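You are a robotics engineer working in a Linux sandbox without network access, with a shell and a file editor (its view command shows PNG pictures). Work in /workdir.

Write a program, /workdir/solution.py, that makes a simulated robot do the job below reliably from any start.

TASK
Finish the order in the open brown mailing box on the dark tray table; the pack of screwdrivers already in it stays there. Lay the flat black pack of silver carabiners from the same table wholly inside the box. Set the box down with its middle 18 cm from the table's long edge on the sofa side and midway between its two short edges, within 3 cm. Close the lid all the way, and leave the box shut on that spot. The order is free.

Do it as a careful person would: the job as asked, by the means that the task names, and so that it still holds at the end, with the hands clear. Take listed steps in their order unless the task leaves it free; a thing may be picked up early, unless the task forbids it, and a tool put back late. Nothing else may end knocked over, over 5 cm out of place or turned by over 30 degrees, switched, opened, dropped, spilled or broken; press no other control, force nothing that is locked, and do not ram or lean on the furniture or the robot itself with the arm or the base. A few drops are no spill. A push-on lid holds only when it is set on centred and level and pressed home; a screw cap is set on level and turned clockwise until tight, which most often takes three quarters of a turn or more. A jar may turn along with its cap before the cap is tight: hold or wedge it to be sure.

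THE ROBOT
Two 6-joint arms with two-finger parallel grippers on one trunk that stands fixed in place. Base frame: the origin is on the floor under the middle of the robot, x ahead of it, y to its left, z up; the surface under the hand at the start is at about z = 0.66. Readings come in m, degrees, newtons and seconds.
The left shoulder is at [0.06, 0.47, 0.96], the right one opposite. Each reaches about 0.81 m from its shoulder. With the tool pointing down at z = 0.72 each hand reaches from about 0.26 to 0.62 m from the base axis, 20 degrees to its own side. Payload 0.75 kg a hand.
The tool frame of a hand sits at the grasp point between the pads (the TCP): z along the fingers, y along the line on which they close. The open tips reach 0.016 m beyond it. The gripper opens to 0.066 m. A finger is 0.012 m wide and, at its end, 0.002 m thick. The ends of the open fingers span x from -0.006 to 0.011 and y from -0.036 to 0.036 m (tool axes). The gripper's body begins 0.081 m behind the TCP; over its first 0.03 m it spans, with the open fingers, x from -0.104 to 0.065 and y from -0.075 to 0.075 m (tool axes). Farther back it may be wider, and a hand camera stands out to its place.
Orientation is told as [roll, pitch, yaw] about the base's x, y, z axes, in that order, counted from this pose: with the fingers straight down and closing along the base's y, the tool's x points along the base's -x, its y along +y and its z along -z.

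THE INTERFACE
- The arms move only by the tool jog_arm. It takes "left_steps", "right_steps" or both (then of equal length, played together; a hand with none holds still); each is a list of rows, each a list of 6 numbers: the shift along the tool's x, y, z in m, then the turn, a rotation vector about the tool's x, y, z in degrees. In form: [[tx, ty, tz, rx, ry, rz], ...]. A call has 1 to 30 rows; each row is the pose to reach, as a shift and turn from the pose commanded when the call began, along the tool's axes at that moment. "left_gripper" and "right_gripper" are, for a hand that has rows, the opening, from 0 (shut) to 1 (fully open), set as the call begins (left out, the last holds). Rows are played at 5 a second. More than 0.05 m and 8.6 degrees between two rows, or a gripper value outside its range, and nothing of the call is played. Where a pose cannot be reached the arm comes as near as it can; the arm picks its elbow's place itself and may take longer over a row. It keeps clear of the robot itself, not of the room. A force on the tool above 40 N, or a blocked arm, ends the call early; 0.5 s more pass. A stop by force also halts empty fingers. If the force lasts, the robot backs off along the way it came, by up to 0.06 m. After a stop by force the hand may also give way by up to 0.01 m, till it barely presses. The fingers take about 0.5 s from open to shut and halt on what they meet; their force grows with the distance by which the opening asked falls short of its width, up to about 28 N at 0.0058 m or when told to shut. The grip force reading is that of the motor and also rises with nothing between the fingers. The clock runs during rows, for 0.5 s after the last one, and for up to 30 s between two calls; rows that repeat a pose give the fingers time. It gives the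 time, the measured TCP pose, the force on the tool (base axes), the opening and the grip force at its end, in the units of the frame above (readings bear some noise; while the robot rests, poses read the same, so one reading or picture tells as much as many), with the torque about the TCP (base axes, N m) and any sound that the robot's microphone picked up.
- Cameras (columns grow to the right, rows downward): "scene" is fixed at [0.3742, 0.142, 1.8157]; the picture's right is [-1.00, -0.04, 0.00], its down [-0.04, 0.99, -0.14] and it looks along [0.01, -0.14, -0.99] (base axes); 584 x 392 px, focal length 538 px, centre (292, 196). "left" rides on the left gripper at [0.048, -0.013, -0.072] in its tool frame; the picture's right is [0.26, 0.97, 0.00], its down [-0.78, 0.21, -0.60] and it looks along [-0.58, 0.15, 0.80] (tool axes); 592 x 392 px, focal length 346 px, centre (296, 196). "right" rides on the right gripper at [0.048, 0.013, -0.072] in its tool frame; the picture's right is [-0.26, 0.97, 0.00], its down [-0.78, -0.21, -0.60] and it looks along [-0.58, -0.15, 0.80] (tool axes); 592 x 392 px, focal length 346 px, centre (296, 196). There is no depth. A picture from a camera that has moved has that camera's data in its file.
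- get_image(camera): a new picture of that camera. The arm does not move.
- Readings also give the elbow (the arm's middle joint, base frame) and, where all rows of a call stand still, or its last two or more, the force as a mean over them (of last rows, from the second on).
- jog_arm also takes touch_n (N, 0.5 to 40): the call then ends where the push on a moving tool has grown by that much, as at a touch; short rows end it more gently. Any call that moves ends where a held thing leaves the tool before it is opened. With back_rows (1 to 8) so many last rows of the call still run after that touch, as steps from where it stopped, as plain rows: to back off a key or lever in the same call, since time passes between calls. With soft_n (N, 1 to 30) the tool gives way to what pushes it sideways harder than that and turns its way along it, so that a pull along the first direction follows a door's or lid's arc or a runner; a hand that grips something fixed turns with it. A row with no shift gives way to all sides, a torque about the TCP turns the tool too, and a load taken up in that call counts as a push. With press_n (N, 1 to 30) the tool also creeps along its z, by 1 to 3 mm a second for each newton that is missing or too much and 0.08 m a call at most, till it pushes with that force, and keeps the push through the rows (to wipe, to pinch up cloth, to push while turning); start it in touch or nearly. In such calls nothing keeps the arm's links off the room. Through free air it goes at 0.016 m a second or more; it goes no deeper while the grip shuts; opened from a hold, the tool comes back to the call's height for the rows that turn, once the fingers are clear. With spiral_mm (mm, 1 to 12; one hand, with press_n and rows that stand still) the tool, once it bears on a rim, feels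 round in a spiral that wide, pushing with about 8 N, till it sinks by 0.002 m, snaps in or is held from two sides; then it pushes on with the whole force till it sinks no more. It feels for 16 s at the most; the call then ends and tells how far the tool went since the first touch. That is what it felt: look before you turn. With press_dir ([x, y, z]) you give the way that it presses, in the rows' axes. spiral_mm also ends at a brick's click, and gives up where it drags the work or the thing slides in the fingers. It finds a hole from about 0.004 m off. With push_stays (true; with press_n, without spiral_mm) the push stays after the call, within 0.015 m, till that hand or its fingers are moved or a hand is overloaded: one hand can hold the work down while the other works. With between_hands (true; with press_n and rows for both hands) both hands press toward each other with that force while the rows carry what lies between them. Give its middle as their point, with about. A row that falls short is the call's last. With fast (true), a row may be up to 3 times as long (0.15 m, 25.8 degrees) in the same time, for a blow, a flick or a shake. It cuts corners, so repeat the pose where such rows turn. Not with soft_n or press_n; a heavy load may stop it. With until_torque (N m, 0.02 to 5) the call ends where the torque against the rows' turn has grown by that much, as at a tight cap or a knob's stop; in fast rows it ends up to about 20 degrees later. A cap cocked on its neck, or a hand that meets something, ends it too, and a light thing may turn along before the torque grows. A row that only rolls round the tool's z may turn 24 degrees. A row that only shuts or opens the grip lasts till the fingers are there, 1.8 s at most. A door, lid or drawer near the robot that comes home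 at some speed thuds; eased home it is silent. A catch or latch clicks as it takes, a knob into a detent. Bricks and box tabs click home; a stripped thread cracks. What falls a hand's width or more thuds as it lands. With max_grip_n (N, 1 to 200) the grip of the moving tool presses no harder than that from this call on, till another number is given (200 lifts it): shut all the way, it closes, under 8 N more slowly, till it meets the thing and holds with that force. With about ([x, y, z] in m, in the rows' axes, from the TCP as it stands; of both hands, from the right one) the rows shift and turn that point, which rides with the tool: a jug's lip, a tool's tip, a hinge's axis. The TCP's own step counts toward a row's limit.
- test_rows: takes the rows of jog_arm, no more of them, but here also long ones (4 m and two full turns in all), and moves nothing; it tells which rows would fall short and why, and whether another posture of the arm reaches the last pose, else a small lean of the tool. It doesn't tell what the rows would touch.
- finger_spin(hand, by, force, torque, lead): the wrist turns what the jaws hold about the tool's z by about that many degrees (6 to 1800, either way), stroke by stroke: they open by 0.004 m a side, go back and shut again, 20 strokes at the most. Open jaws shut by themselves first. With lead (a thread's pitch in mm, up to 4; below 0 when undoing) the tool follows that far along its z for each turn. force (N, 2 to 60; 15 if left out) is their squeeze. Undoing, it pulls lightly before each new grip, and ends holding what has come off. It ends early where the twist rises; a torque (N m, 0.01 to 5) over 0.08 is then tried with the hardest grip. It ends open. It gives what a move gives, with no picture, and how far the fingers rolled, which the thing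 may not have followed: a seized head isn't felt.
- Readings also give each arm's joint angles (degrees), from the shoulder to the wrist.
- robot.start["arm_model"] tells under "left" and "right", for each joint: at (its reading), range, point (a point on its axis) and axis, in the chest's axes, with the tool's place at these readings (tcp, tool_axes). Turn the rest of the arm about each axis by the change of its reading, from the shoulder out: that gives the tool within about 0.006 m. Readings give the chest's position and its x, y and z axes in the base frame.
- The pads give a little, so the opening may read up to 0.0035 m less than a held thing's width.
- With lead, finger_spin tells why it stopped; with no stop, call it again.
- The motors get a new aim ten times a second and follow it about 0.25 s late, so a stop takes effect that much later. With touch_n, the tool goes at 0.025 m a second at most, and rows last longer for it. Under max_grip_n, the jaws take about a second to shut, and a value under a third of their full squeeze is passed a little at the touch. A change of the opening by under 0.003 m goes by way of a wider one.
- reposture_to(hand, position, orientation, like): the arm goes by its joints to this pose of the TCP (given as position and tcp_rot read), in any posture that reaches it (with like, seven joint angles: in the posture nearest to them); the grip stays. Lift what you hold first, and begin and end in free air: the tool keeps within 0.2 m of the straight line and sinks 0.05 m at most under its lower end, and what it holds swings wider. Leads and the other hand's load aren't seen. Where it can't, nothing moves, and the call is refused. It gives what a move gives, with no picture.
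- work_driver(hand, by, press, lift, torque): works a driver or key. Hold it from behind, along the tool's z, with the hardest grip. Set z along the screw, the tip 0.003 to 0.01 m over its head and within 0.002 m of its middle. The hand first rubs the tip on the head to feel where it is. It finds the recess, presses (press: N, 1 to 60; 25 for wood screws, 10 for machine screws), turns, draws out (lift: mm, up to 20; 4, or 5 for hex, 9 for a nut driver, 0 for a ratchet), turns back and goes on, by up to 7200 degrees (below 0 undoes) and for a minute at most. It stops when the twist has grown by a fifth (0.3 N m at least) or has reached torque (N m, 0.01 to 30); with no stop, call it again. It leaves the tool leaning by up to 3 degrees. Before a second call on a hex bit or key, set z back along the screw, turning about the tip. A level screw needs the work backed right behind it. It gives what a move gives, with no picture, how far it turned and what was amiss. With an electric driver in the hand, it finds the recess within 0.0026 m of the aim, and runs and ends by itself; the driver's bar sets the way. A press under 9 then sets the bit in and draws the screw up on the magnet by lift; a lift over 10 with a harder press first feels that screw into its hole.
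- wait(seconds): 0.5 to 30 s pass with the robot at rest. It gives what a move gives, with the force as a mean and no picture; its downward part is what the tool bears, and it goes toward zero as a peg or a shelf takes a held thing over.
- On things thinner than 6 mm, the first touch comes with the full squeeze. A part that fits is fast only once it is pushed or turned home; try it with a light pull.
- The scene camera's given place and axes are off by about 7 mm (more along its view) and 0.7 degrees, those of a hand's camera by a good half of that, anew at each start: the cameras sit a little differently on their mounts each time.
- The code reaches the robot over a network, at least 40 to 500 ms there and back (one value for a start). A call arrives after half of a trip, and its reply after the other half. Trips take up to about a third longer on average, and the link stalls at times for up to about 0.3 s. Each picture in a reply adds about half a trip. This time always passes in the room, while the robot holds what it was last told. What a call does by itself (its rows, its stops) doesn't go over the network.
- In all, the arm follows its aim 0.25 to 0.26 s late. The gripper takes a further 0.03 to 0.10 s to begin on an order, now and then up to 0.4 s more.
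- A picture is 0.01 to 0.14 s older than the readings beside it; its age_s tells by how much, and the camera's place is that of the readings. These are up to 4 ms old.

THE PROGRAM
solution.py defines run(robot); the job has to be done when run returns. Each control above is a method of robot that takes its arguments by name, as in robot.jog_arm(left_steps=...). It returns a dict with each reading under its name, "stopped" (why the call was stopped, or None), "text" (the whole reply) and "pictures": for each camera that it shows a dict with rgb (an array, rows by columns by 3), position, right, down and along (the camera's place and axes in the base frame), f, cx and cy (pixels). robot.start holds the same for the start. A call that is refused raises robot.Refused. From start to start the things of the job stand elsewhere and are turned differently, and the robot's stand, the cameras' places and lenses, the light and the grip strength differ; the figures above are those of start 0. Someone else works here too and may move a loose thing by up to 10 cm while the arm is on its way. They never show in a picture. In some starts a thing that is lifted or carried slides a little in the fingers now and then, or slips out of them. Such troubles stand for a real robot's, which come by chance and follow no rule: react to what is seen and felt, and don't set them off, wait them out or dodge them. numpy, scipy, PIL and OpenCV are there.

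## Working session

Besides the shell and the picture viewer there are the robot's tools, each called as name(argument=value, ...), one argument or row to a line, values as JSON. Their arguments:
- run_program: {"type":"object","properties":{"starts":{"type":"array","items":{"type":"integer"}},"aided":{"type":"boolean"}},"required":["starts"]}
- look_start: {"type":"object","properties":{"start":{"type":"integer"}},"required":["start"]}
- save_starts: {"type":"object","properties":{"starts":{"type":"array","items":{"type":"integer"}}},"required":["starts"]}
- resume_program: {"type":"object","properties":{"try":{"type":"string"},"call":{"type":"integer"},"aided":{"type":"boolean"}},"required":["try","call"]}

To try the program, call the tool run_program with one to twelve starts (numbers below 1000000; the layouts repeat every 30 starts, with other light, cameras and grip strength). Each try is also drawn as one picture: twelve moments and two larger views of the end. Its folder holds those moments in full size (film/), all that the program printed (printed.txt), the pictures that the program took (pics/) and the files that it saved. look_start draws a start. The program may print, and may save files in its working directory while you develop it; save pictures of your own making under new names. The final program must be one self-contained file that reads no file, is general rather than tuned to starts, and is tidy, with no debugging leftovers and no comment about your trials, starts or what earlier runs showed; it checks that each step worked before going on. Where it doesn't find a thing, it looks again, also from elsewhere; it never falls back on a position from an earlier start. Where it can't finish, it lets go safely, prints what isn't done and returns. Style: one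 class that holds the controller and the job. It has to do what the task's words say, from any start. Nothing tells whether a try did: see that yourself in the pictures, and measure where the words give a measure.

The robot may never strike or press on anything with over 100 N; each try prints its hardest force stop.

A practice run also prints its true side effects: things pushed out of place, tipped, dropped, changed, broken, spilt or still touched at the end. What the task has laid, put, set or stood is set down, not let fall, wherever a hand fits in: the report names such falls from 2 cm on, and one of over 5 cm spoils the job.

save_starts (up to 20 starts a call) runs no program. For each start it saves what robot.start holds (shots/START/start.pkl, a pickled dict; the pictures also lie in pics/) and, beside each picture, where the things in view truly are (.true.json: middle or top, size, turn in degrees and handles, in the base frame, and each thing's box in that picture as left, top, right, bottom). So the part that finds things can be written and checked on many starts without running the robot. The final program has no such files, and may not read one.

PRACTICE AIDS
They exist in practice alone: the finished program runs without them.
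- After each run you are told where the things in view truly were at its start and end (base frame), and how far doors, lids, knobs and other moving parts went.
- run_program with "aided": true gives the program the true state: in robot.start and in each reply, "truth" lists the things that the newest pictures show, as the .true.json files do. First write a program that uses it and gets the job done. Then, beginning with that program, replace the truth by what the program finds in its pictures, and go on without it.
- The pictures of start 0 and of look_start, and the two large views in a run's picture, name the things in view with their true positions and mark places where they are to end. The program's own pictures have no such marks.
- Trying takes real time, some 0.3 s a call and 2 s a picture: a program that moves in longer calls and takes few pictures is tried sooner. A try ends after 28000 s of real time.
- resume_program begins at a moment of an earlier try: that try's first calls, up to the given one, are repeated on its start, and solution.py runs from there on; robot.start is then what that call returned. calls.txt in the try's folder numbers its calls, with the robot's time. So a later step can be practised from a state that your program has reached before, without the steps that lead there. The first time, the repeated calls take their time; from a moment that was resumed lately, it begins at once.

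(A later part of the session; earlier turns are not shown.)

```bash
cd /workdir/dev; python3 s.py 026
```

```text
31 drag9:r1 o3 lay25:r o19 <<DROP 0.8>> dr(-50. 0. 160. y-157 t 40 74. 259.) a a a !47 thud <<Stopped: the pack was not found. Not done: lay the cara>> | b0.68 p0.13 s0.39
33 drag9:l1 o15 lay26:l o14 <<DROP 0.34>> dr(-195. 282. 0. y-35 t 0 0. 13.) drag43:l1 o14 lay59:l o14 a pa(-2. -60. 32. y0 t 0 32. 45.) <<Stopped: test over. Not done: close the lid; set the bo>> | b0.67 p0.52 s0.47
34 drag9:l1 o7 lay25:l o7 <<DROP 0.14>> dr(-163. 222. 0. y-26 t 0 0. 13.) drag42:l1 o5 lay60:l o8 a pa(2. -60. 32. y0 t 0 32. 45.) <<Stopped: test over. Not done: close the lid; set the bo>> | b0.58 p0.66 s0.52
37 drag9:r1 drag21:r2 o16 lay39:r o26 <<DROP 0.44>> dr(-146. -120. 143. y-162 t 35 76. 224.) a a a pa(-2. 66. 37. y180 t 17 4. 84.) <<Stopped: test over. Not done: close the lid; set the bo>> | b0.67 p0.55 s0.38
39 drag9:r1 o48 drag23:r3 o8 lay41:r o24 <<DROP 0.72>> dr(8. -36. 32. y-180 t 0 32. 45.) pa(8. -36. 32. y-180 t 0 32. 45.) <<Stopped: test over. Not done: close the lid; set the bo>> | b0.71 p0.62 s0.51
40 drag9:l1 drag21:l3 o23 drag34:l4 o23 lay51:l o13 <<DROP 0.81>> dr(5. 37. 32. y-2 t 0 32. 45.) pa(5. 37. 32. y-2 t 0 32. 45.) <<Stopped: test over. Not done: close the lid; set the bo>> | b0.67 p0.57 s0.51
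47 drag9:r1 o6 lay28:r o9 <<DROP 0.27>> dr(-196. -165. 0. y-160 t 0 0. 13.) drag45:r1 o5 lay61:r o9 a pa(1. 60. 31. y179 t 11 8. 68.) <<Stopped: test over. Not done: close the lid; set the bo>> | b0.83 p0.34 s0.51
49 drag9:l1 o7 lay26:l o11 <<DROP 0.92>> dr(5. -14. 32. y1 t 0 32. 45.) pa(5. -14. 32. y1 t 0 32. 45.) <<Stopped: test over. Not done: close the lid; set the bo>> | b0.87 p0.58 s0.53
56 drag9:l1 o5 lay29:l o17 <<DROP 0.57>> dr(-23. 58. 69. y38 t 29 5. 147.) drag46:l2 o3 pa(2. 44. 32. y3 t 0 32. 45.) <<Stopped: test over. Not done: close the lid; set the bo>> | b0.63 p0.60 s0.40
58 drag9:l1 o15 lay25:l o35 <<DROP 0.96>> dr(6. -23. 32. y1 t 0 32. 45.) pa(6. -23. 32. y1 t 0 32. 45.) <<Stopped: test over. Not done: close the lid; set the bo>> | b0.43 p0.54 s0.47
```

```bash
cd /workdir/dev; ls; wc -l src/*; cat mk.sh; cat f.sh; cat j1.py j2.py; cat src/a_head.py
```

```text
c1.py
c2.py
c3.py
c4.py
c5.py
c6.py
c7.py
c8.py
c9.py
common.py
e1.py
e10.py
e2.py
e3.py
e4.py
e5.py
e6.py
e7.py
e8.py
e9.py
f.sh
fing.pkl
g.py
h1.py
hm.py
j1.py
j2.py
jl.py
k1.py
kin.py
l.py
lay.py
lib0.py
lines.pkl
m1.py
m2.py
m3.py
mk.sh
mont.py
off.py
p1.py
packs.pkl
packs2.pkl
packs3.pkl
q.py
rect1.py
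s.py
src
src_old1
src_old2
sub.py
t1.py
t2.py
t3.py
t3b.py
t3c.py
t5.py
t6.py
t7.py
v.py
vis0.py
w1.py
w2.py
w3.py
   87 src/a_head.py
  308 src/b_vision.py
  170 src/c_motion.py
  138 src/d_plan.py
  381 src/e_job.py
   67 src/spy.py
 1151 total
#!/bin/sh
cd /workdir/dev; cat src/[a-r]_*.py src/spy.py $1 > ../solution.py
f () 
{ 
    grep -v '^$' $1/printed.txt | grep -v repost | awk -v a=$2 -v b=$3 '{n=$1; if(n=="*"||n=="TEXT"||n=="TRUE")n=$2; sub("#","",n); if(n+0>=a&&n+0<=b)print}' | cut -c1-135
}
def experiment(r): Dev(r).run()
class Drop(Dev):
    done=False
    def align(s,hand,flip):
        if not s.done:
            s.done=True
            f=np.random.default_rng(int(abs(s.robot.start['left_position'][0])*1e4)).uniform(.1,1.15);print('DROP',round(f,2))
            P=line([s.tool(hand),entry_poses(hand,s.box)[0]@edge_hold(hand)],.01,3)
            s.go(hand,[P[min(len(P)-1,int(f*len(P)))]],.02);s.grip(hand,.03);s.grip(hand,0);s.peek('scene','dropped')
        return super().align(hand,flip)
    def move_box(s,*a):raise Unfinished('test over')
def experiment(r): Drop(r).run()
from contextlib import suppress
from itertools import chain, product

import cv2
import numpy as np
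from numpy.linalg import inv, norm
from scipy.spatial.transform import Rotation as Rot

HANDS = ('right', 'left')
SIDE = {'left': 1, 'right': -1}
UPPER_ARM, FOREARM, WRIST = 0.306, 0.300, 0.200
FULL_OPENING, TIP = 0.066, 0.016
DOWN = np.diag([-1.0, 1.0, -1.0, 1.0])
FLANGE = Rot.from_matrix([[0, 0, 1], [0, 1, 0], [-1, 0, 0]])
# Reading less command of each joint after it has turned backward (first row) or forward.
JOINT_LAG = np.radians([[0.15, 2.1, 0.7, 0.3, 0.3, 0.3], [-0.1, -0.1, -0.4, -0.3, -0.4, -0.3]])
JOINT_LIMITS = np.array([(-170, -175, 31, -168, 9, -170), (170, -12, 158, 168, 122, 170)])


def shift(x=0.0, y=0.0, z=0.0):
    pose = np.eye(4)
    pose[:3, 3] = x, y, z
    return pose


def turn(x=0.0, y=0.0, z=0.0):
    """Pose turned by a rotation vector in degrees."""
    pose = np.eye(4)
    pose[:3, :3] = Rot.from_rotvec([x, y, z], degrees=True).as_matrix()
    return pose


def place(pose):
    return pose[..., :3, 3]


def yaw(pose):
    return np.degrees(np.arctan2(pose[1, 0], pose[0, 0]))


def flat(pose):
    """A pose without its height and tilt."""
    return shift(*place(pose)[:2]) @ turn(z=np.degrees(np.arctan2(-pose[0, 1], pose[1, 1])))


def tilt(pose):
    return np.degrees(np.arccos(np.clip(pose[2, 2], -1, 1)))


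def unit(vectors):
    return vectors / norm(vectors, axis=-1, keepdims=True)


def apply(poses, points):
    """Points (n, 3) carried by one pose or by a stack of poses."""
    return points @ np.swapaxes(poses[..., :3, :3], -1, -2) + poses[..., None, :3, 3]


def apart(a, b):
    """Distance and angle between two poses."""
    return norm(place(a) - place(b)), np.degrees(Rot.from_matrix(a[:3, :3].T @ b[:3, :3]).magnitude())


def line(poses, step=0.02, swing=6.0):
    """Evenly spaced poses along straight lines through the given ones, without the first."""
    out = []
    for a, b in zip(poses, poses[1:]):
        move = place(b) - place(a)
        spin = Rot.from_matrix(a[:3, :3].T @ b[:3, :3]).as_rotvec(degrees=True)
        count = int(max(norm(move) / step, norm(spin) / swing)) + 1
        out += [shift(*move * t) @ a @ turn(*spin * t) for t in np.arange(1, count + 1) / count]
    return np.array(out)


def tightness(room):
    """Cost of having only so much room (m)."""
    return np.exp(-np.maximum(room, -0.1) / 0.004)


def fingertips(heading, lean, roll=0.0):
    """Tool pose with the fingertips at the origin, pointing down and by lean toward a heading."""
    return turn(z=heading) @ turn(y=-lean) @ turn(z=roll) @ DOWN @ shift(-0.003, 0, -TIP)


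FLIP = turn(z=180)
REST = {hand: shift(0.24, 0.5 * SIDE[hand], 1.1) @ DOWN for hand in HANDS}
LOOKOUT = {hand: shift(0.24, 0.17 * SIDE[hand], 1.1) @ turn(z=-20 * SIDE[hand]) @ turn(y=15) @ DOWN for hand in HANDS}
```

```bash
cd /workdir/dev; cat src/b_vision.py
```

```text
# Table frame: middle of the top, x toward the sofa. Box frame: middle of the bottom, x toward the hinge.
TABLE_Z, TABLE_HALF, TABLE_THICKNESS = 0.66, (0.20, 0.30), 0.02
TABLE_OUTLINE = np.array([(x * side, y * side, 0) for side in (1, -1)
                          for x, y in ((0.11, -0.3), (0.2, -0.21), (0.2, 0.21), (0.11, 0.3))])
BOX_HALF, BOX_HEIGHT, WALL = (0.0925, 0.1725), 0.088, 0.004
LID_LENGTH, LID_FLAP, LID_OPEN = 0.19, 0.03, 100.0
# Where the box's middle is to end, and how far from the table's middle it may go meanwhile.
SPOT, BOX_RANGE = shift(TABLE_HALF[0] - 0.18), (0.145, 0.17)
# Pack frame: middle of the card, y toward its header.
PACK_HALF = (0.081, 0.1095)
# Light rings on it (carabiners, welds): x, y and radius of one bend, y and radius of the other, width, height.
PACK_RINGS = np.array([(-46, 33.3, 15.7, -14.7, 8.3, 9.1, 6.9), (5, 39.6, 13.2, -0.6, 6.3, 7.8, 4.6),
                       (49.7, 40.5, 11.3, 8.2, 5.9, 6, 4.5), (-53.5, -55.1, 9.7, -80.9, 9.7, 6.6, 4.2),
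                       (-9.8, -49.1, 11.3, -80.7, 11.3, 8.2, 4.9), (40.4, -37.2, 13.8, -79.2, 13.8, 9.8, 6.3),
                       (-18, 1, 4.4, 1, 4.4, 2, 3), (17.4, -19.4, 4.4, -19.4, 4.4, 2, 2.5)]) / 1000
# Light bars on it (border, stripes, price tag, nut of the big link): two ends, width, height.
PACK_BARS = np.array([(-79.2, -100, -79.2, 100, 3.6, 1), (79.2, -100, 79.2, 100, 3.6, 1), (-72, 107.7, 72, 107.7, 3.6, 1),
                      (-72, -107.7, 72, -107.7, 3.6, 1), (-72, 79.6, 72, 79.6, 3.3, 1), (-72, -101.3, 72, -101.3, 4.8, 1),
                      (-66, 90.6, -45, 90.6, 10.2, 1), (25.9, -67, 25.9, -49, 10.5, 13)]) / 1000
PACK_WEIGHT = np.array([(0, -0.024, 0)])
# Where it can be taken to slide it: x, y and width of a blister to pinch, or no width for a flat place to press on.
HOOKS = ((0.005, 0.018, 0.031), (-0.046, 0.004, 0.036), (0.0497, 0.026, 0.027),
         (-0.05, 0.08, 0), (0.05, 0.08, 0), (0.04, -0.06, 0))
# Its end is pinched with the fingertips at this y; the hand is turned by TWIST to keep off the lid.
EDGE_Y, TWIST = 0.068, 12
# Its way into the box: y and height of its far end, slope and roll. One corner goes in first.
ENTRY = ((-0.130, 0.150, 28, 24), (-0.135, 0.085, 28, 24), (-0.148, 0.045, 30, 4), (-0.152, 0.008, 30, 0))
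# The way of the lower fingertip from there, as it lets the near end down: y, height and lean.
LET_DOWN = ((0.040, 0.052, 45), (0.058, 0.042, 32), (0.088, 0.042, 27), (0.095, 0.13, 32))
# Places (x, y, turn) at the table's left end where the pack lies safely with its header out over the edge.
EDGE_SPOTS = ((-0.11, 0.257, 0), (-0.11, 0.257, -12), (-0.125, 0.226, 33))
RUN_UP, MAX_RISK = 0.03, 12
# The plate that carries the arms, as lowest and highest corner in the base frame.
PLATFORM = np.array([(-0.3, -0.6, 0.773), (0.18, 0.6, 0.833)])
# Outlines of the open fingers as the right hand's camera sees them, in the tool frame.
FINGER_OUTLINES = np.array([[(17.3, -44.8, -20.3), (10.7, -28.9, 13.7), (0.5, -31.0, 17.5), (-12.1, -33.5, -27.2)],
                            [(-9.1, 33.8, -34.4), (3.5, 30.6, 8.4), (9.5, 32.6, 15.5), (15.8, 45.0, -14.6)]]) / 1000
# The gripper behind its fingers as balls (x, y, z, radius) in the tool frame.
HAND_BALLS = np.array([(x, y, -96, 16) for x in (-12, 12) for y in (-62, -31, 0, 31, 62)]
                      + [(-82, 0, -112, 33), (-40, 0, -112, 20), (52, 13, -78, 14), (52, -13, -78, 14),
                         (0, 0, -145, 35), (0, 0, -200, 40)]) / 1000


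def corners(half, z=0.0):
    return np.array([(1, -1, 1), (1, 1, 1), (-1, 1, 1), (-1, -1, 1)]) * [*half, z]


def on_table(points):
    """How far points of the table frame lie inside its edge."""
    x, y = abs(points[..., 0]), abs(points[..., 1])
    return np.min([TABLE_HALF[0] - x, TABLE_HALF[1] - y, (TABLE_OUTLINE[2].sum() - x - y) / np.sqrt(2)], axis=0)


def overlap(box, packs):
    """How far a pack in these poses has to move toward the robot to pass the box's front wall."""
    outline = corners(PACK_HALF)
    points = apply(inv(box) @ packs, np.vstack(np.linspace(outline, np.roll(outline, 1, 0), 15)))
    past = np.maximum(abs(points[..., 1]) - BOX_HALF[1] - 0.01, 0)
    return (points[..., 0] + BOX_HALF[0] + 0.014 - past).max(-1)


def edge_hold(hand, y=EDGE_Y, z=0.0, lean=90.0, twist=TWIST):
    """Tool pose with the fingers one above the other at the +y end of a pack."""
    side = SIDE[hand]
    return shift(-side * 0.018, y, z) @ fingertips(side * twist - 90, lean, side * 90)


def entry_poses(hand, box, stops=ENTRY):
    """Poses of a pack on its way into the box, with its +y end toward a hand."""
    return np.array([box @ turn(z=90 - 90 * SIDE[hand]) @ shift(0, y, z) @ turn(x=slope) @ turn(y=-SIDE[hand] * roll)
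                     @ shift(y=PACK_HALF[1]) for y, z, slope, roll in stops])


def let_down_paths(hand, box):
    """Paths of the open hand that let the pack down and leave the box, rolled less or more toward the robot."""
    side = SIDE[hand]
    return np.array([[box @ turn(z=90 - 90 * side) @ shift(z=z) @ turn(y=-side * roll) @ edge_hold(hand, y, 0, lean)
                      @ shift(y=-side * FULL_OPENING / 2) for y, z, lean in LET_DOWN] for roll in (0, 7, 14)])


def project(picture, points):
    seen = (points - picture['position']) @ np.array([picture['right'], picture['down'], picture['along']]).T
    return seen[..., :2] / np.maximum(seen[..., 2:], 1e-3) * picture['f'] + [picture['cx'] - 0.5, picture['cy'] - 0.5]


def sample(image, pixels):
    return cv2.remap(image, pixels.astype(np.float32), None, cv2.INTER_LINEAR, borderValue=np.nan)


def brightness(picture):
    return np.log(picture['rgb'].max(-1).astype(np.float32) + 20)


def lightness(picture):
    """Low for things as dark as the table, high for all others; thin highlights are left out."""
    image = cv2.morphologyEx(brightness(picture), cv2.MORPH_OPEN, np.ones((3, 3)))
    return 0.5 * np.tanh(3 * (image - np.percentile(image[~picture['hidden']], 75) + 0.6))


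def brownness(picture):
    red, _, blue = cv2.split(picture['rgb'].astype(np.float32))
    return np.log(np.maximum(red - blue, 0) + 25)


def cardboard(picture):
    """Like brownness, but lower for a deep orange such as the floor's."""
    red, _, blue = cv2.split(picture['rgb'].astype(np.float32))
    return np.log(np.clip(red - blue, 0, 1.3 * blue) + 20)


def colourfulness(picture):
    """Low for the dark grey of the fingers."""
    rgb = cv2.GaussianBlur(picture['rgb'].astype(np.float32), (0, 0), 0.7)
    return 0.6 * np.log(np.maximum(np.ptp(rgb, axis=2), 8) + np.maximum(rgb.max(2) - 70, 0) + 12)


def smooth(picture, image, sigma):
    """Blurred image, NaN where the robot is in the way."""
    return np.where(picture['hidden'], np.nan, cv2.GaussianBlur(image, (0, 0), max(0.5, sigma)))


def edge_pairs(outline, eye, gap, step):
    """Points to the left and to the right of an outline as it is seen from eye, as an array (2, n, 3)."""
    points, normals = [], []
    for a, b in zip(outline, outline[1:]):
        count = max(4, int(norm(b - a) / step))
        points.append(a + (b - a) * (np.arange(count)[:, None] + 0.5) / count)
        normals.append(unit(np.cross(eye - points[-1], b - a)))
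    return np.vstack(points) + np.vstack(normals) * np.array([gap, -gap])[:, None, None]


def silhouette(outline, height, sides, eye, gap):
    """Points just inside and just outside the silhouette of some sides of an upright prism."""
    pairs = []
    for side in sides:
        ends = np.roll(outline, -side, 0)[:2]
        turned_away = np.cross(ends[1] - ends[0], eye - ends[0])[2] > 0
        pairs.append(edge_pairs(ends + [0, 0, height * turned_away], eye, gap, 0.006))
    return np.hstack(pairs)


def platform_marks(eye, gap):
    """Pairs of a light and a dark point that show the platform. The other *_marks do so for their things."""
    low, high = PLATFORM
    outline = np.where(corners((1, 1)) > 0, high, low)
    return silhouette(outline, high[2] - low[2], [0], eye, gap)[::-1]


def table_marks(eye, gap):
    return silhouette(TABLE_OUTLINE - [0, 0, TABLE_THICKNESS], TABLE_THICKNESS, range(8), eye, gap)[::-1]


def wall_marks(eye, gap):
    return silhouette(corners(BOX_HALF), BOX_HEIGHT, range(1, 4), eye, gap)


def box_marks(eye, gap):
    rim = np.roll(corners(np.subtract(BOX_HALF, WALL / 2), BOX_HEIGHT), -1, 0)
    middle = edge_pairs(rim, eye, 0, 0.008)[0]
    return np.hstack([wall_marks(eye, gap), *[[middle, side] for side in edge_pairs(rim, eye, gap + WALL / 2, 0.008)]])


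def shut_box_marks(eye, gap):
    return silhouette(corners(BOX_HALF), BOX_HEIGHT + WALL, range(4), eye, gap)


def pack_marks(eye, gap):
    strokes = []
    for x, y1, r1, y2, r2, width, z in PACK_RINGS:
        angle = np.linspace(0, 2 * np.pi, 121)
        upper = np.sin(angle) * (y1 - y2) >= r2 - r1 - 1e-9
        radius = np.where(upper, r1, r2)
        ring = np.c_[x + radius * np.cos(angle), np.where(upper, y1, y2) + radius * np.sin(angle), z + 0 * angle]
        length = np.r_[0, np.cumsum(norm(np.diff(ring, axis=0), axis=1))]
        ring = np.transpose([np.interp(np.arange(0, length[-1], 0.003), length, column) for column in ring.T])
        strokes.append((ring, unit(np.cross(np.roll(ring, -1, 0) - np.roll(ring, 1, 0), eye - ring)), width))
    for x1, y1, x2, y2, width, z in PACK_BARS:
        bar = np.linspace((x1, y1, z), (x2, y2, z), int(np.hypot(x2 - x1, y2 - y1) / 0.005) + 2)
        strokes.append((bar, unit(np.array([y1 - y2, x2 - x1, 0])), width))
    return np.hstack([[points + side * normal * max(width / 2 - gap, 0), points + side * normal * (width / 2 + gap)]
                      for points, normal, width in strokes for side in (1, -1)])


def search(score, start, spread, rounds=12, count=240):
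    """The vector with the best score near a start, by repeated sampling around the best ones so far."""
    random = np.random.default_rng(0)
    mean = best = start
    scatter = np.diag(np.square(spread))
    for _ in range(rounds):
        tries = np.vstack([best, mean, random.multivariate_normal(mean, scatter, count)])
        top = tries[np.argsort(-score(tries))[:count // 8]]
        scatter = 0.35 * scatter + 0.65 * (top - mean).T @ (top - mean) / len(top)
        best, mean = top[0], top.mean(0)
    return best


def fit(picture, image, marks, pose, spread, gaps=(0.005, 0.003, 0.0015)):
    """Move a pose (spread: m along and degrees about its axes) until its marks match the image.

    Returns the pose, the mean contrast of the marks in view (1 at best) and the share of them in view.
    """
    def moved(offsets):
        offsets = offsets * spread
        steps = np.tile(np.eye(4), (len(offsets), 1, 1))
        steps[:, :3, 3], steps[:, :3, :3] = offsets[:, :3], Rot.from_rotvec(offsets[:, 3:], degrees=True).as_matrix()
        return pose @ steps

    def contrast(offsets):
        light, dark = np.hsplit(sample(blurred, project(picture, apply(moved(offsets), np.vstack(pairs)))), 2)
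        return np.tanh(2 * (light - dark))

    def score(offsets):
        return np.nansum(contrast(offsets), 1) - 0.1 * np.square(offsets).sum(1)

    offset, pixel = np.zeros((1, 6)), norm(picture['position'] - place(pose)) / picture['f']
    for stage, gap in enumerate(np.maximum(gaps, pixel)):
        blurred = smooth(picture, image, 0.45 * gap / pixel)
        pairs = marks(apply(inv(moved(offset)[0]), picture['position'])[0], gap)
        offset = search(score, offset[0], np.repeat([0.35, 0.55], 3) ** stage)[None]
    values = contrast(offset)
    seen = np.isfinite(values)
    return moved(offset)[0], np.nansum(values) / max(seen.sum(), 1), seen.mean()


def find(picture, image, marks, plane, reach, yaws, cell, spread):
    """Up to three fits, the best first, of a thing that lies in the xy plane of a pose and within reach of it."""
    eye = apply(inv(plane), picture['position'])[0]
    rim, cells = int(norm(marks(eye, 2 * cell), axis=2).max() * 1.15 / cell) + 3, int(reach / cell)
    x, y = np.meshgrid(*[np.arange(-cells - rim, cells + rim + 1) * cell] * 2)
    blurred = smooth(picture, image, 0.35 * cell * picture['f'] / norm(eye))
    view = sample(blurred, project(picture, apply(plane, np.dstack([x, y, 0 * x]))))
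    seen = np.isfinite(view).astype(np.float32)
    near, wide = (cv2.GaussianBlur(np.nan_to_num(view), (0, 0), s) / (cv2.GaussianBlur(seen, (0, 0), s) + 1e-4)
                  for s in (0.9, 3.5))
    view = np.tanh(3 * (near - wide)) * seen
    matches = []
    for angle in yaws:
        pattern = np.zeros((2 * rim + 1,) * 2, np.float32)
        for points, sign in zip(apply(turn(z=angle), marks(apply(turn(z=-angle), eye)[0], 1.5 * cell)), (1, -1)):
            points = eye + (points - eye) * eye[2] / (eye[2] - points[:, 2:])
            column, row = np.clip(np.round(points[:, :2].T / cell).astype(int) + rim, 0, 2 * rim)
            np.add.at(pattern, (row, column), sign)
        _, value, _, at = cv2.minMaxLoc(cv2.matchTemplate(view, cv2.GaussianBlur(pattern, (0, 0), 0.7), cv2.TM_CCORR))
        matches.append((value, plane @ shift(*(np.array(at) - cells) * cell) @ turn(z=angle)))
    poses = []
    for _, pose in sorted(matches, key=lambda match: -match[0]):
        if len(poses) < 3 and all((np.array(apart(pose, other)) > [0.02, 13]).any() for other in poses):
            poses.append(pose)
    return ranked(fit(picture, image, marks, pose, spread, np.array([2.2, 1.1, 0.5]) * cell) for pose in poses)


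def ranked(fits):
    return sorted(fits, key=lambda item: -item[1] * item[2])


def hide(picture, points):
    """The picture with the convex shape of some points left out."""
    hull = cv2.convexHull(project(picture, points).astype(np.int32))
    return dict(picture, hidden=cv2.fillConvexPoly(picture['hidden'].astype(np.uint8), hull, 1) > 0)


def lid_pose(box, angle):
    """Frame in the middle of the hinge; the lid reaches along its -x and has its outside toward +z."""
    return box @ shift(BOX_HALF[0], 0, BOX_HEIGHT) @ turn(y=angle)


def find_table_and_box(picture):
    """Fits of the table and of the open box on it."""
    light, pairs = lightness(picture), []
    for box in find(picture, (brownness(picture) + light) / 2, wall_marks, shift(0.45, 0, TABLE_Z), 0.55,
                    range(-66, 67, 3), 0.005, (0.008, 0.008, 0.004, 0, 0, 2)):
        body = [apply(box[0], corners(np.add(BOX_HALF, 0.008), z)) for z in (0, BOX_HEIGHT)]
        lid_edge = apply(lid_pose(box[0], LID_OPEN) @ shift(-LID_LENGTH), corners((0.01, BOX_HALF[1] + 0.008), 0.01))
        table = find(hide(picture, np.vstack([*body, lid_edge])), light, table_marks, box[0], 0.22, range(-45, 46, 3),
                     0.005, (0.008, 0.008, 0.008, 0, 0, 2))[0]
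        pairs.append((table, box))
    return max(pairs, key=lambda pair: pair[0][1] + pair[1][1])


def onto_table(picture, pose):
    """The shift along the line of sight that brings a pose to the table's height."""
    view = place(pose) - picture['position']
    return view * (TABLE_Z - pose[2, 3]) / view[2]


def platform_shift(picture):
    """How far ahead of its true place a picture shows the platform's edge."""
    platform, score, _ = fit(picture, brownness(picture), platform_marks, np.eye(4), (0.015, 0, 0, 0, 0, 1),
                             (0.015, 0.006, 0.002))
    return platform[0, 3] + 0.005 if score > 0.15 and abs(platform[0, 3]) < 0.045 else 0.0


def registered(picture, table):
    """The picture with its camera moved so that it shows the table in a known pose."""
    seen, score, _ = find(picture, lightness(picture), table_marks, table, 0.08, range(-12, 13, 3), 0.005,
                          (0.008, 0.008, 0.008, 2.5, 2.5, 2))[0]
    if score < 0.3:
        return picture
    step = table @ inv(seen)
    axes = {axis: step[:3, :3] @ picture[axis] for axis in ('right', 'down', 'along')}
    return dict(picture, position=apply(step, picture['position'])[0], **axes)


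def cover(picture, box):
    """How brown the box looks from above."""
    points = np.array(list(product(np.linspace(-0.07, 0.07, 15), np.linspace(-0.15, 0.15, 31), [BOX_HEIGHT])))
    return np.nanmedian(sample(brownness(picture), project(picture, apply(box, points))[None]))
```

```bash
cd /workdir/dev; cat src/c_motion.py src/d_plan.py
```

```text
Unfinished = RuntimeError


class Packer:
    def __init__(self, robot):
        self.robot = robot
        self.state = robot.start
        chest = np.array(self.state['chest position'])
        self.shoulder = {h: chest + self.state['arm_model'][h]['point'][1] for h in HANDS}
        self.command = {h: self.tool(h) for h in HANDS}
        self.lag = {h: JOINT_LAG.copy() for h in HANDS}
        self.mount = {camera: np.zeros(3) for camera in (*HANDS, 'scene')}
        self.table = self.box = self.pack = None
        self.lid_open = True
        self.offset = {h: np.zeros(3) for h in HANDS}
        self.slack = {}
        self.missed = []

    def tool(self, hand):
        pose = shift(*self.state[hand + '_position'])
        pose[:3, :3] = Rot.from_euler('xyz', self.state[hand + '_tcp_rot'], degrees=True).as_matrix()
        return pose @ DOWN

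    def joints(self, hand, tools):
        """Joint angles (n, 6) for a stack of tool poses."""
        wrist = place(tools) - WRIST * tools[:, :3, 2] - self.shoulder[hand]
        span = norm(wrist, axis=1)
        bend = np.arccos(np.clip((span**2 - UPPER_ARM**2 - FOREARM**2) / (2 * UPPER_ARM * FOREARM), -1, 0.99))
        heading = np.arctan2(wrist[:, 1], wrist[:, 0])
        pitch = -np.arcsin(wrist[:, 2] / span) - np.arctan2(FOREARM * np.sin(bend), UPPER_ARM + FOREARM * np.cos(bend))
        forearm = Rot.from_euler('ZY', np.c_[heading, pitch + bend])
        rest = forearm.inv() * Rot.from_matrix(tools[:, :3, :3]) * FLANGE.inv()
        return np.c_[heading, pitch, bend, rest.as_euler('XYX')]

    def tools(self, hand, joints):
        """Tool poses for a stack of joint angles."""
        upper = Rot.from_euler('ZY', joints[:, :2])
        forearm = upper * Rot.from_euler('Y', joints[:, 2:3])
        gripper = forearm * Rot.from_euler('XYX', joints[:, 3:]) * FLANGE
        poses = np.tile(np.eye(4), (len(joints), 1, 1))
        poses[:, :3, :3] = gripper.as_matrix()
        poses[:, :3, 3] = (self.shoulder[hand] + upper.apply([UPPER_ARM, 0, 0])
                           + forearm.apply([FOREARM, 0, 0]) + gripper.apply([0, 0, WRIST]))
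        return poses

    def swing(self, hand, poses, step=0.03, angle=7.0):
        """Poses through the given ones, without the first, with the joints turning evenly between them."""
        joints, out = self.joints(hand, np.array(poses)), []
        for a, b in zip(joints, joints[1:]):
            count = 1
            while True:
                part = self.tools(hand, np.linspace(a, b, count + 1))
                excess = (np.array([apart(p, q) for p, q in zip(part, part[1:])]) / [step, angle]).max()
                if excess <= 1:
                    break
                count = int(count * excess) + 1
            out += list(part[1:])
        return np.array(out)

    def play(self, hand, commands, **options):
        """Send poses as rows. False if the robot stopped or fell short."""
        for first in range(0, len(commands), 30):
            part = np.array(commands[first:first + 30])
            steps = inv(self.command[hand]) @ part
            rows = np.c_[place(steps), Rot.from_matrix(steps[:, :3, :3]).as_rotvec(degrees=True)]
            self.state = self.robot.jog_arm(**{hand + '_steps': rows.tolist()}, **options)
            if self.state['stopped'] or 'out of reach' in self.state['text']:
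                self.command[hand] = self.tool(hand)
                return False
            self.command[hand] = part[-1]
        return True

    def follow(self, hand, path, free=True, **options):
        """Lead the tool along a path, each joint commanded ahead by its lag. Free moves update the lag."""
        poses = np.array([self.tool(hand), *path])
        joints = self.joints(hand, poses)
        load = np.ones_like(joints)
        load[:, 1] = 0.2 + norm((place(poses) - self.shoulder[hand])[:, :2], axis=1) / 0.7
        lag = joints[0] - self.joints(hand, self.command[hand][None])[0]
        aims = []
        for before, after, scale in zip(joints, joints[1:], load[1:]):
            turning = np.minimum(abs(after - before) / np.radians(0.06), 1)
            lag = lag + turning * (np.where(after > before, *self.lag[hand][::-1]) * scale - lag)
            aims.append(after - lag)
        commands = self.swing(hand, [self.command[hand], *self.tools(hand, np.array(aims + aims[-1:]))], 0.048, 8.3)
        if not self.play(hand, commands, **options):
            return False
        if free:
            reached = self.joints(hand, self.tool(hand)[None])[0]
            way = np.sign(joints[-1] - joints[-2])
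            for j in np.flatnonzero((turning == 1) & (way * (reached - joints[max(0, len(joints) - 4)]) > -0.001)):
                self.lag[hand][int(way[j] > 0), j] = np.clip((reached[j] - aims[-1][j]) / load[-1, j], -0.03, 0.06)
        return True

    def take_up(self, hand):
        """Bring a hand to its rest by an absolute move, so that its commanded pose is known from then on."""
        self.state = self.robot.reposture_to(hand=hand, position=place(REST[hand]).tolist(), orientation=[0, 0, 0],
                                             like=self.state[hand + '_joint angles'])
        self.command[hand] = self.tool(hand) if self.state['stopped'] else REST[hand]

    def grip(self, hand, opening):
        self.play(hand, [self.command[hand]] * 3, **{hand + '_gripper': opening / FULL_OPENING})
        return self.state[hand + '_opening']

    def settle(self, hand, goal, tolerance=0.0015, step=0.012):
        for _ in range(3):
            if not self.follow(hand, line([self.tool(hand), goal], step, 4)):
                return False
            if apart(self.tool(hand), goal)[0] < tolerance:
                break
        return True

    def hand_balls(self, opening):
        """The whole gripper as balls in the tool frame."""
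        fingers = [(0.004, side * (opening / 2 + out), z, radius) for side in (1, -1)
                   for out, z, radius in ((0.002, 0.011, 0.005), (0.005, -0.012, 0.009), (0.008, -0.035, 0.012),
                                          (0.014, -0.06, 0.018))]
        return np.vstack([fingers, HAND_BALLS])

    def arm_balls(self, hand):
        """The arm and its gripper where they are now, as balls in the base frame."""
        balls = self.hand_balls(self.state[hand + '_opening'])
        balls[:, :3] = apply(self.tool(hand), balls[:, :3])
        elbow = self.state[hand + '_elbow']
        links = np.vstack([np.linspace(self.shoulder[hand], elbow, 10), np.linspace(elbow, balls[-1, :3], 10)])
        return np.vstack([balls, np.c_[links, np.full(len(links), 0.04)]])

    def look(self, camera):
        """A new picture, with the pixels marked that show the robot itself."""
        return self.annotate(camera, self.robot.get_image(camera=camera)['pictures'][camera])

    def annotate(self, camera, picture):
        picture = {key: np.array(value) for key, value in picture.items()}
        hidden = np.zeros(picture['rgb'].shape[:2], np.uint8)
        if camera == 'scene':
            picture['position'] = picture['position'] + self.mount[camera]
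            (x1, y1, _), (x2, y2, z) = PLATFORM
            shapes = [np.array([(x1, y1, z), (x1, y2, z), (x2 + 0.005, y2, z), (x2 + 0.005, y1, z)])]
            balls = np.vstack([self.arm_balls(hand) for hand in HANDS])
            sizes = (balls[:, 3] + 0.018) * picture['f'] / ((balls[:, :3] - picture['position']) @ picture['along'])
            for (column, row), size in zip(project(picture, balls[:, :3]), sizes):
                cv2.circle(hidden, (int(column), int(row)), int(size), 1, -1)
        else:
            tool = self.tool(camera)
            picture['position'] = picture['position'] + tool[:3, :3] @ self.mount[camera]
            finger = np.array([(-3, -3, 18), (11, -3, 18), (11, 5, 18), (-3, 5, 18),
                               (-16, -1, -55), (22, -1, -55), (24, 26, -55), (-16, 26, -55)]) / 1000
            finger[:, 1] += self.state[camera + '_opening'] / 2
            shapes = [apply(tool, finger * [1, side, 1]) for side in (1, -1)]
        for shape in shapes:
            cv2.fillConvexPoly(hidden, cv2.convexHull(project(picture, shape).astype(np.int32)), 1)
        return dict(picture, camera=camera, hidden=hidden > 0)

    def calibrate(self, hand):
        """Find from the outlines of the open fingers how far the hand's camera sits off its given place."""
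        outlines = FINGER_OUTLINES if hand == 'right' else FINGER_OUTLINES[:, ::-1] * [1, -1, 1]
        tool, picture = self.tool(hand), dict(self.look(hand), hidden=False)
        image = np.maximum(colourfulness(picture), colourfulness(self.robot.start['pictures'][hand]))

        def marks(eye, gap):
            return np.hstack([edge_pairs(outline, eye, gap, 0.001) for outline in outlines])

        pose, score, _ = ranked(fit(picture, image, marks, shift(*picture['along'] * depth) @ tool, [0.003] * 3 + [0] * 3,
                                    (0.002, 0.0006)) for depth in np.linspace(-0.014, 0.014, 5))[0]
        if score > 0.4:
            self.mount[hand] = self.mount[hand] - place(inv(tool) @ pose)
        self.note('mount', self.mount[hand], score)


    def obstacles(self, box):
        """Blocks (pose, half sizes) that the hands keep clear of. The lid's takes in the space under its flap."""
        (x, y), z = BOX_HALF, BOX_HEIGHT / 2
        blocks = [(shift(*PLATFORM.mean(0)), np.ptp(PLATFORM, axis=0) / 2 + 0.01)]
        if not self.lid_open:
            return blocks + [(box @ shift(z=z), (x, y, z + WALL))]
        lid = (LID_FLAP / 2 + WALL, y, LID_LENGTH / 2 + WALL)
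        return blocks + [(box @ shift(x + LID_FLAP / 2, 0, BOX_HEIGHT + LID_LENGTH / 2), lid),
                         *[(box @ shift(side * (x - WALL / 2), 0, z), (0, y, z)) for side in (1, -1)],
                         *[(box @ shift(0, side * (y - WALL / 2), z), (x, WALL, z)) for side in (1, -1)]]

    def risk(self, hand, tools, box=None, opening=FULL_OPENING, spare=0.0):
        """For each tool pose: near 0 with room to spare, 1 close to a joint limit or a thing, more beyond."""
        joints = np.degrees(self.joints(hand, tools.reshape(-1, 4, 4)))
        room = 0.0015 * np.minimum(joints - JOINT_LIMITS[0], JOINT_LIMITS[1] - joints).min(1)
        total = tightness(room).reshape(tools.shape[:-2])
        balls = self.hand_balls(opening)
        for pose, half in self.obstacles(self.box if box is None else box):
            beyond = abs(apply(inv(pose) @ tools, balls[:, :3])) - half
            distance = norm(np.maximum(beyond, 0), axis=-1) + np.minimum(beyond.max(-1), 0)
            total = total + tightness((distance - balls[:, 3]).min(-1) - spare)
        return total

    def travel(self, hand, goal):
        """Go to a pose by the safest of some ways through free air."""
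        start, opening = self.tool(hand), self.state[hand + '_opening']
        paths = [self.swing(hand, [start, shift(z=rise) @ start, shift(z=drop) @ goal, goal])
                 for rise, drop in product((0, 0.05, 0.1, 0.18), repeat=2)]
        path = min(paths, key=lambda p: (self.risk(hand, p, opening=opening, spare=0.015) + 0.02).sum())
        return self.follow(hand, path)

    def pick_risk(self, hand, pack):
        return self.risk(hand, np.array([pack @ edge_hold(hand, z=z, lean=68) for z in (0, 0.06, 0.12)])).max()

    def plan_pick(self):
        """The hand that is to take the pack, and the place at the table's edge from which it takes it."""
        plans = []
        for hand, (x, y, angle) in product(HANDS, EDGE_SPOTS):
            spot = self.table @ shift(x, SIDE[hand] * y) @ turn(z=90 + SIDE[hand] * (angle - 90))
            distance, swing = apart(self.pack, spot)
            plans.append((self.pick_risk(hand, spot) + distance + (swing + 1.5 * abs(angle)) / 100, hand, spot))
        return min(plans, key=lambda plan: plan[0])[1:]

    def route(self, goal):
        """Poses along which the pack slides to a goal, clear of the box. It makes a wide turn first."""
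        stops = [self.pack, goal]
        if apart(*stops)[1] > 35:
            x, y, _ = place(inv(self.table) @ self.pack)
            stops.insert(1, shift(*place(self.table @ shift(x, np.clip(y, -0.15, 0.15)))) @ turn(z=yaw(goal)))
        poses = line(stops, 0.01, 3)
        poses[:, :3, 3] -= np.maximum(overlap(self.box, poses), 0)[:, None] * self.box[:3, 0]
        return line([self.pack, *poses], 0.014, 4)

    def route_off_rim(self):
        """Poses that take a pack which rests on the box's rim into the box, or else onto the table before it."""
        now = inv(self.box) @ self.pack
        x, y, _ = place(now)
        inside = abs(x) < BOX_HALF[0] and abs(y) < BOX_HALF[1]
        middle = (0, np.clip(y, -0.04, 0.04), 0.04) if inside else (-0.195, np.clip(y, -0.2, 0.2), 0.003)
        goal = self.box @ shift(*middle) @ turn(z=180 * round(yaw(now) / 180))
        over = shift(z=self.pack[2, 3] + 0.02 - goal[2, 3]) @ goal
        return line([self.pack, shift(z=0.02) @ self.pack, over, goal], 0.008, 4)

    def plan_drag(self, route):
        """Hand, hold and blister width that take the pack farthest along a route, and the part they cover."""
        plans = []
        for (x, y, width), hand, heading, lean in product(HOOKS, HANDS, (-90, 90), (0, 10, 20, 30)):
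            hold = shift(x, y) @ fingertips(heading, lean)
            risks = self.risk(hand, np.array([shift(z=0.03) @ self.pack, self.pack, *route]) @ hold, opening=0.045)
            count = np.cumprod(risks[2:] < max(2, risks[1])).sum()
            tipping = tightness(on_table(place(inv(self.table) @ self.pack @ shift(x, y))) - 0.015)
            doubt = sum((hand == other) + (width == size) for other, size in self.missed) + 7 * (width == 0)
            cost = (risks[:count + 2].max() + tipping + doubt + (lean / 40) ** 2 + 8 * abs(x)
                    + (count < len(route)) + len(route) / (count + 0.01))
            plans.append((cost, hand, hold, width, route[:count] if width else shift(z=-0.004) @ route[:min(count, 6)]))
        cost, *plan = min(plans, key=lambda plan: plan[0])
        self.note('drag', cost, plan[0], plan[1], len(plan[3]), len(route))
        if not len(plan[3]) or cost > 4 * MAX_RISK:
            raise Unfinished('the carabiner pack is out of reach')
        return plan

    def plan_laying(self, hand):
        """The cost of laying the pack in with a hand, and how far the box should first be slid along x and y."""
        held = entry_poses(hand, self.box, ENTRY[::3]) @ edge_hold(hand)
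        empty = let_down_paths(hand, self.box)
        now, plans = place(inv(self.table) @ self.box), []
        for move in product((0.02, 0, -0.02, -0.03, -0.04, -0.06), np.arange(-8, 9) * 0.02):
            if any(move) and ((abs(now[:2] + move) > np.maximum(abs(now[:2]), BOX_RANGE)).any()
                              or overlap(self.box @ shift(*move), self.pack) > 0.005):
                continue
            steps = [self.box @ shift(*move) @ shift(y=error) @ inv(self.box) for error in (-0.02, 0.02)]
            cost = max(self.risk(hand, step @ held, step @ self.box, 0).max()
                       + self.risk(hand, step @ empty, step @ self.box).max(1).min() for step in steps)
            plans.append((cost + 0.5 * np.count_nonzero(move) + 3 * norm(move), move))
        return min(plans)

    def meeting(self, giver, taker):
        """A pose above the table at which both hands can hold the pack."""
        poses = np.array([shift(*place(self.table @ shift(x, y, 0.2))) @ turn(z=90 - 90 * SIDE[giver] + angle)
                          for x, y, angle in product((-0.14, -0.11, -0.08), np.linspace(-0.2, 0.2, 11), (-15, 0, 15))])
        holds = [(giver, edge_hold(giver)), *[(taker, turn(z=180) @ edge_hold(taker, y)) for y in (EDGE_Y, 0.145)]]
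        costs = sum(self.risk(hand, poses @ hold, spare=0.01) for hand, hold in holds)
        return poses[(costs - 5 * on_table(place(inv(self.table) @ poses))).argmin()]

    def plan_shove(self, axis, distance):
        """Cost, hand and start pose from which the open fingertips can push a wall of the box along an axis."""
        frame = shift(*place(self.box)) @ turn(z=yaw(self.table) + 90 * axis + 180 * (distance < 0))
        move = shift(*frame[:3, 0] * abs(distance))
        walls = [(-BOX_HALF[axis], 0.04)] + [(BOX_HALF[axis] - WALL, 0.025)] * int(self.lid_open and (axis or distance < 0))
        plans = []
        for (wall, depth), hand, heading, lean in product(walls, HANDS, (0, 180), (0, 10, 20, 30)):
            overhang = depth * np.tan(np.radians(lean)) * (heading == 180)
            start = frame @ shift(wall - RUN_UP - 0.008 - overhang, 0, BOX_HEIGHT - depth) @ fingertips(heading, lean)
            poses = np.array([start, shift(z=depth + 0.03) @ start])
            cost = sum(self.risk(hand, step @ poses, step @ self.box, spare=0.005).sum() for step in (np.eye(4), move))
            plans.append((cost + (lean / 50) ** 2, hand, start))
        return min(plans, key=lambda plan: plan[0])

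    def plan_lid(self):
        """Hand and path on which the shut fingertips reach behind the open lid and tip it over."""
        plans = []
        for hand, offset, lean, twist, roll in product(HANDS, (0, 0.07, 0.13), (0, 25, 45, 65), (0, 15, 30), (0, 180)):
            side = SIDE[hand]
            path = np.array([lid_pose(self.box, angle) @ shift(0.035 - LID_LENGTH, side * offset, gap) @ turn(y=-angle)
                             @ fingertips(side * (twist - 90), lean, roll)
                             for angle, gap in ((LID_OPEN, 0.042), (LID_OPEN, 0.042), (85, 0.01), (70, 0.006), (55, 0.006))])
            path[0] = path[0] @ shift(z=-0.08)
            cost = self.risk(hand, path[:2], opening=0, spare=0.012).sum()
            plans.append((cost + (twist / 40) ** 2 + (lean / 120) ** 2, hand, path))
        self.note('lid', *min(plans, key=lambda plan: plan[0])[:2])
        return min(plans, key=lambda plan: plan[0])[1:]

    def closing_spot(self):
        """The box's spot, or one beside it if the lid would strike the platform there."""
        spots = [self.table @ SPOT @ shift(x, y) for x in np.arange(0, 0.125, 0.02)
                 for y in sorted(np.linspace(-0.14, 0.14, 15), key=abs)]
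        return max(spots, key=lambda spot: min(apply(spot, corners(BOX_HALF))[:, 0].min() - PLATFORM[1, 0], 0.035))
```

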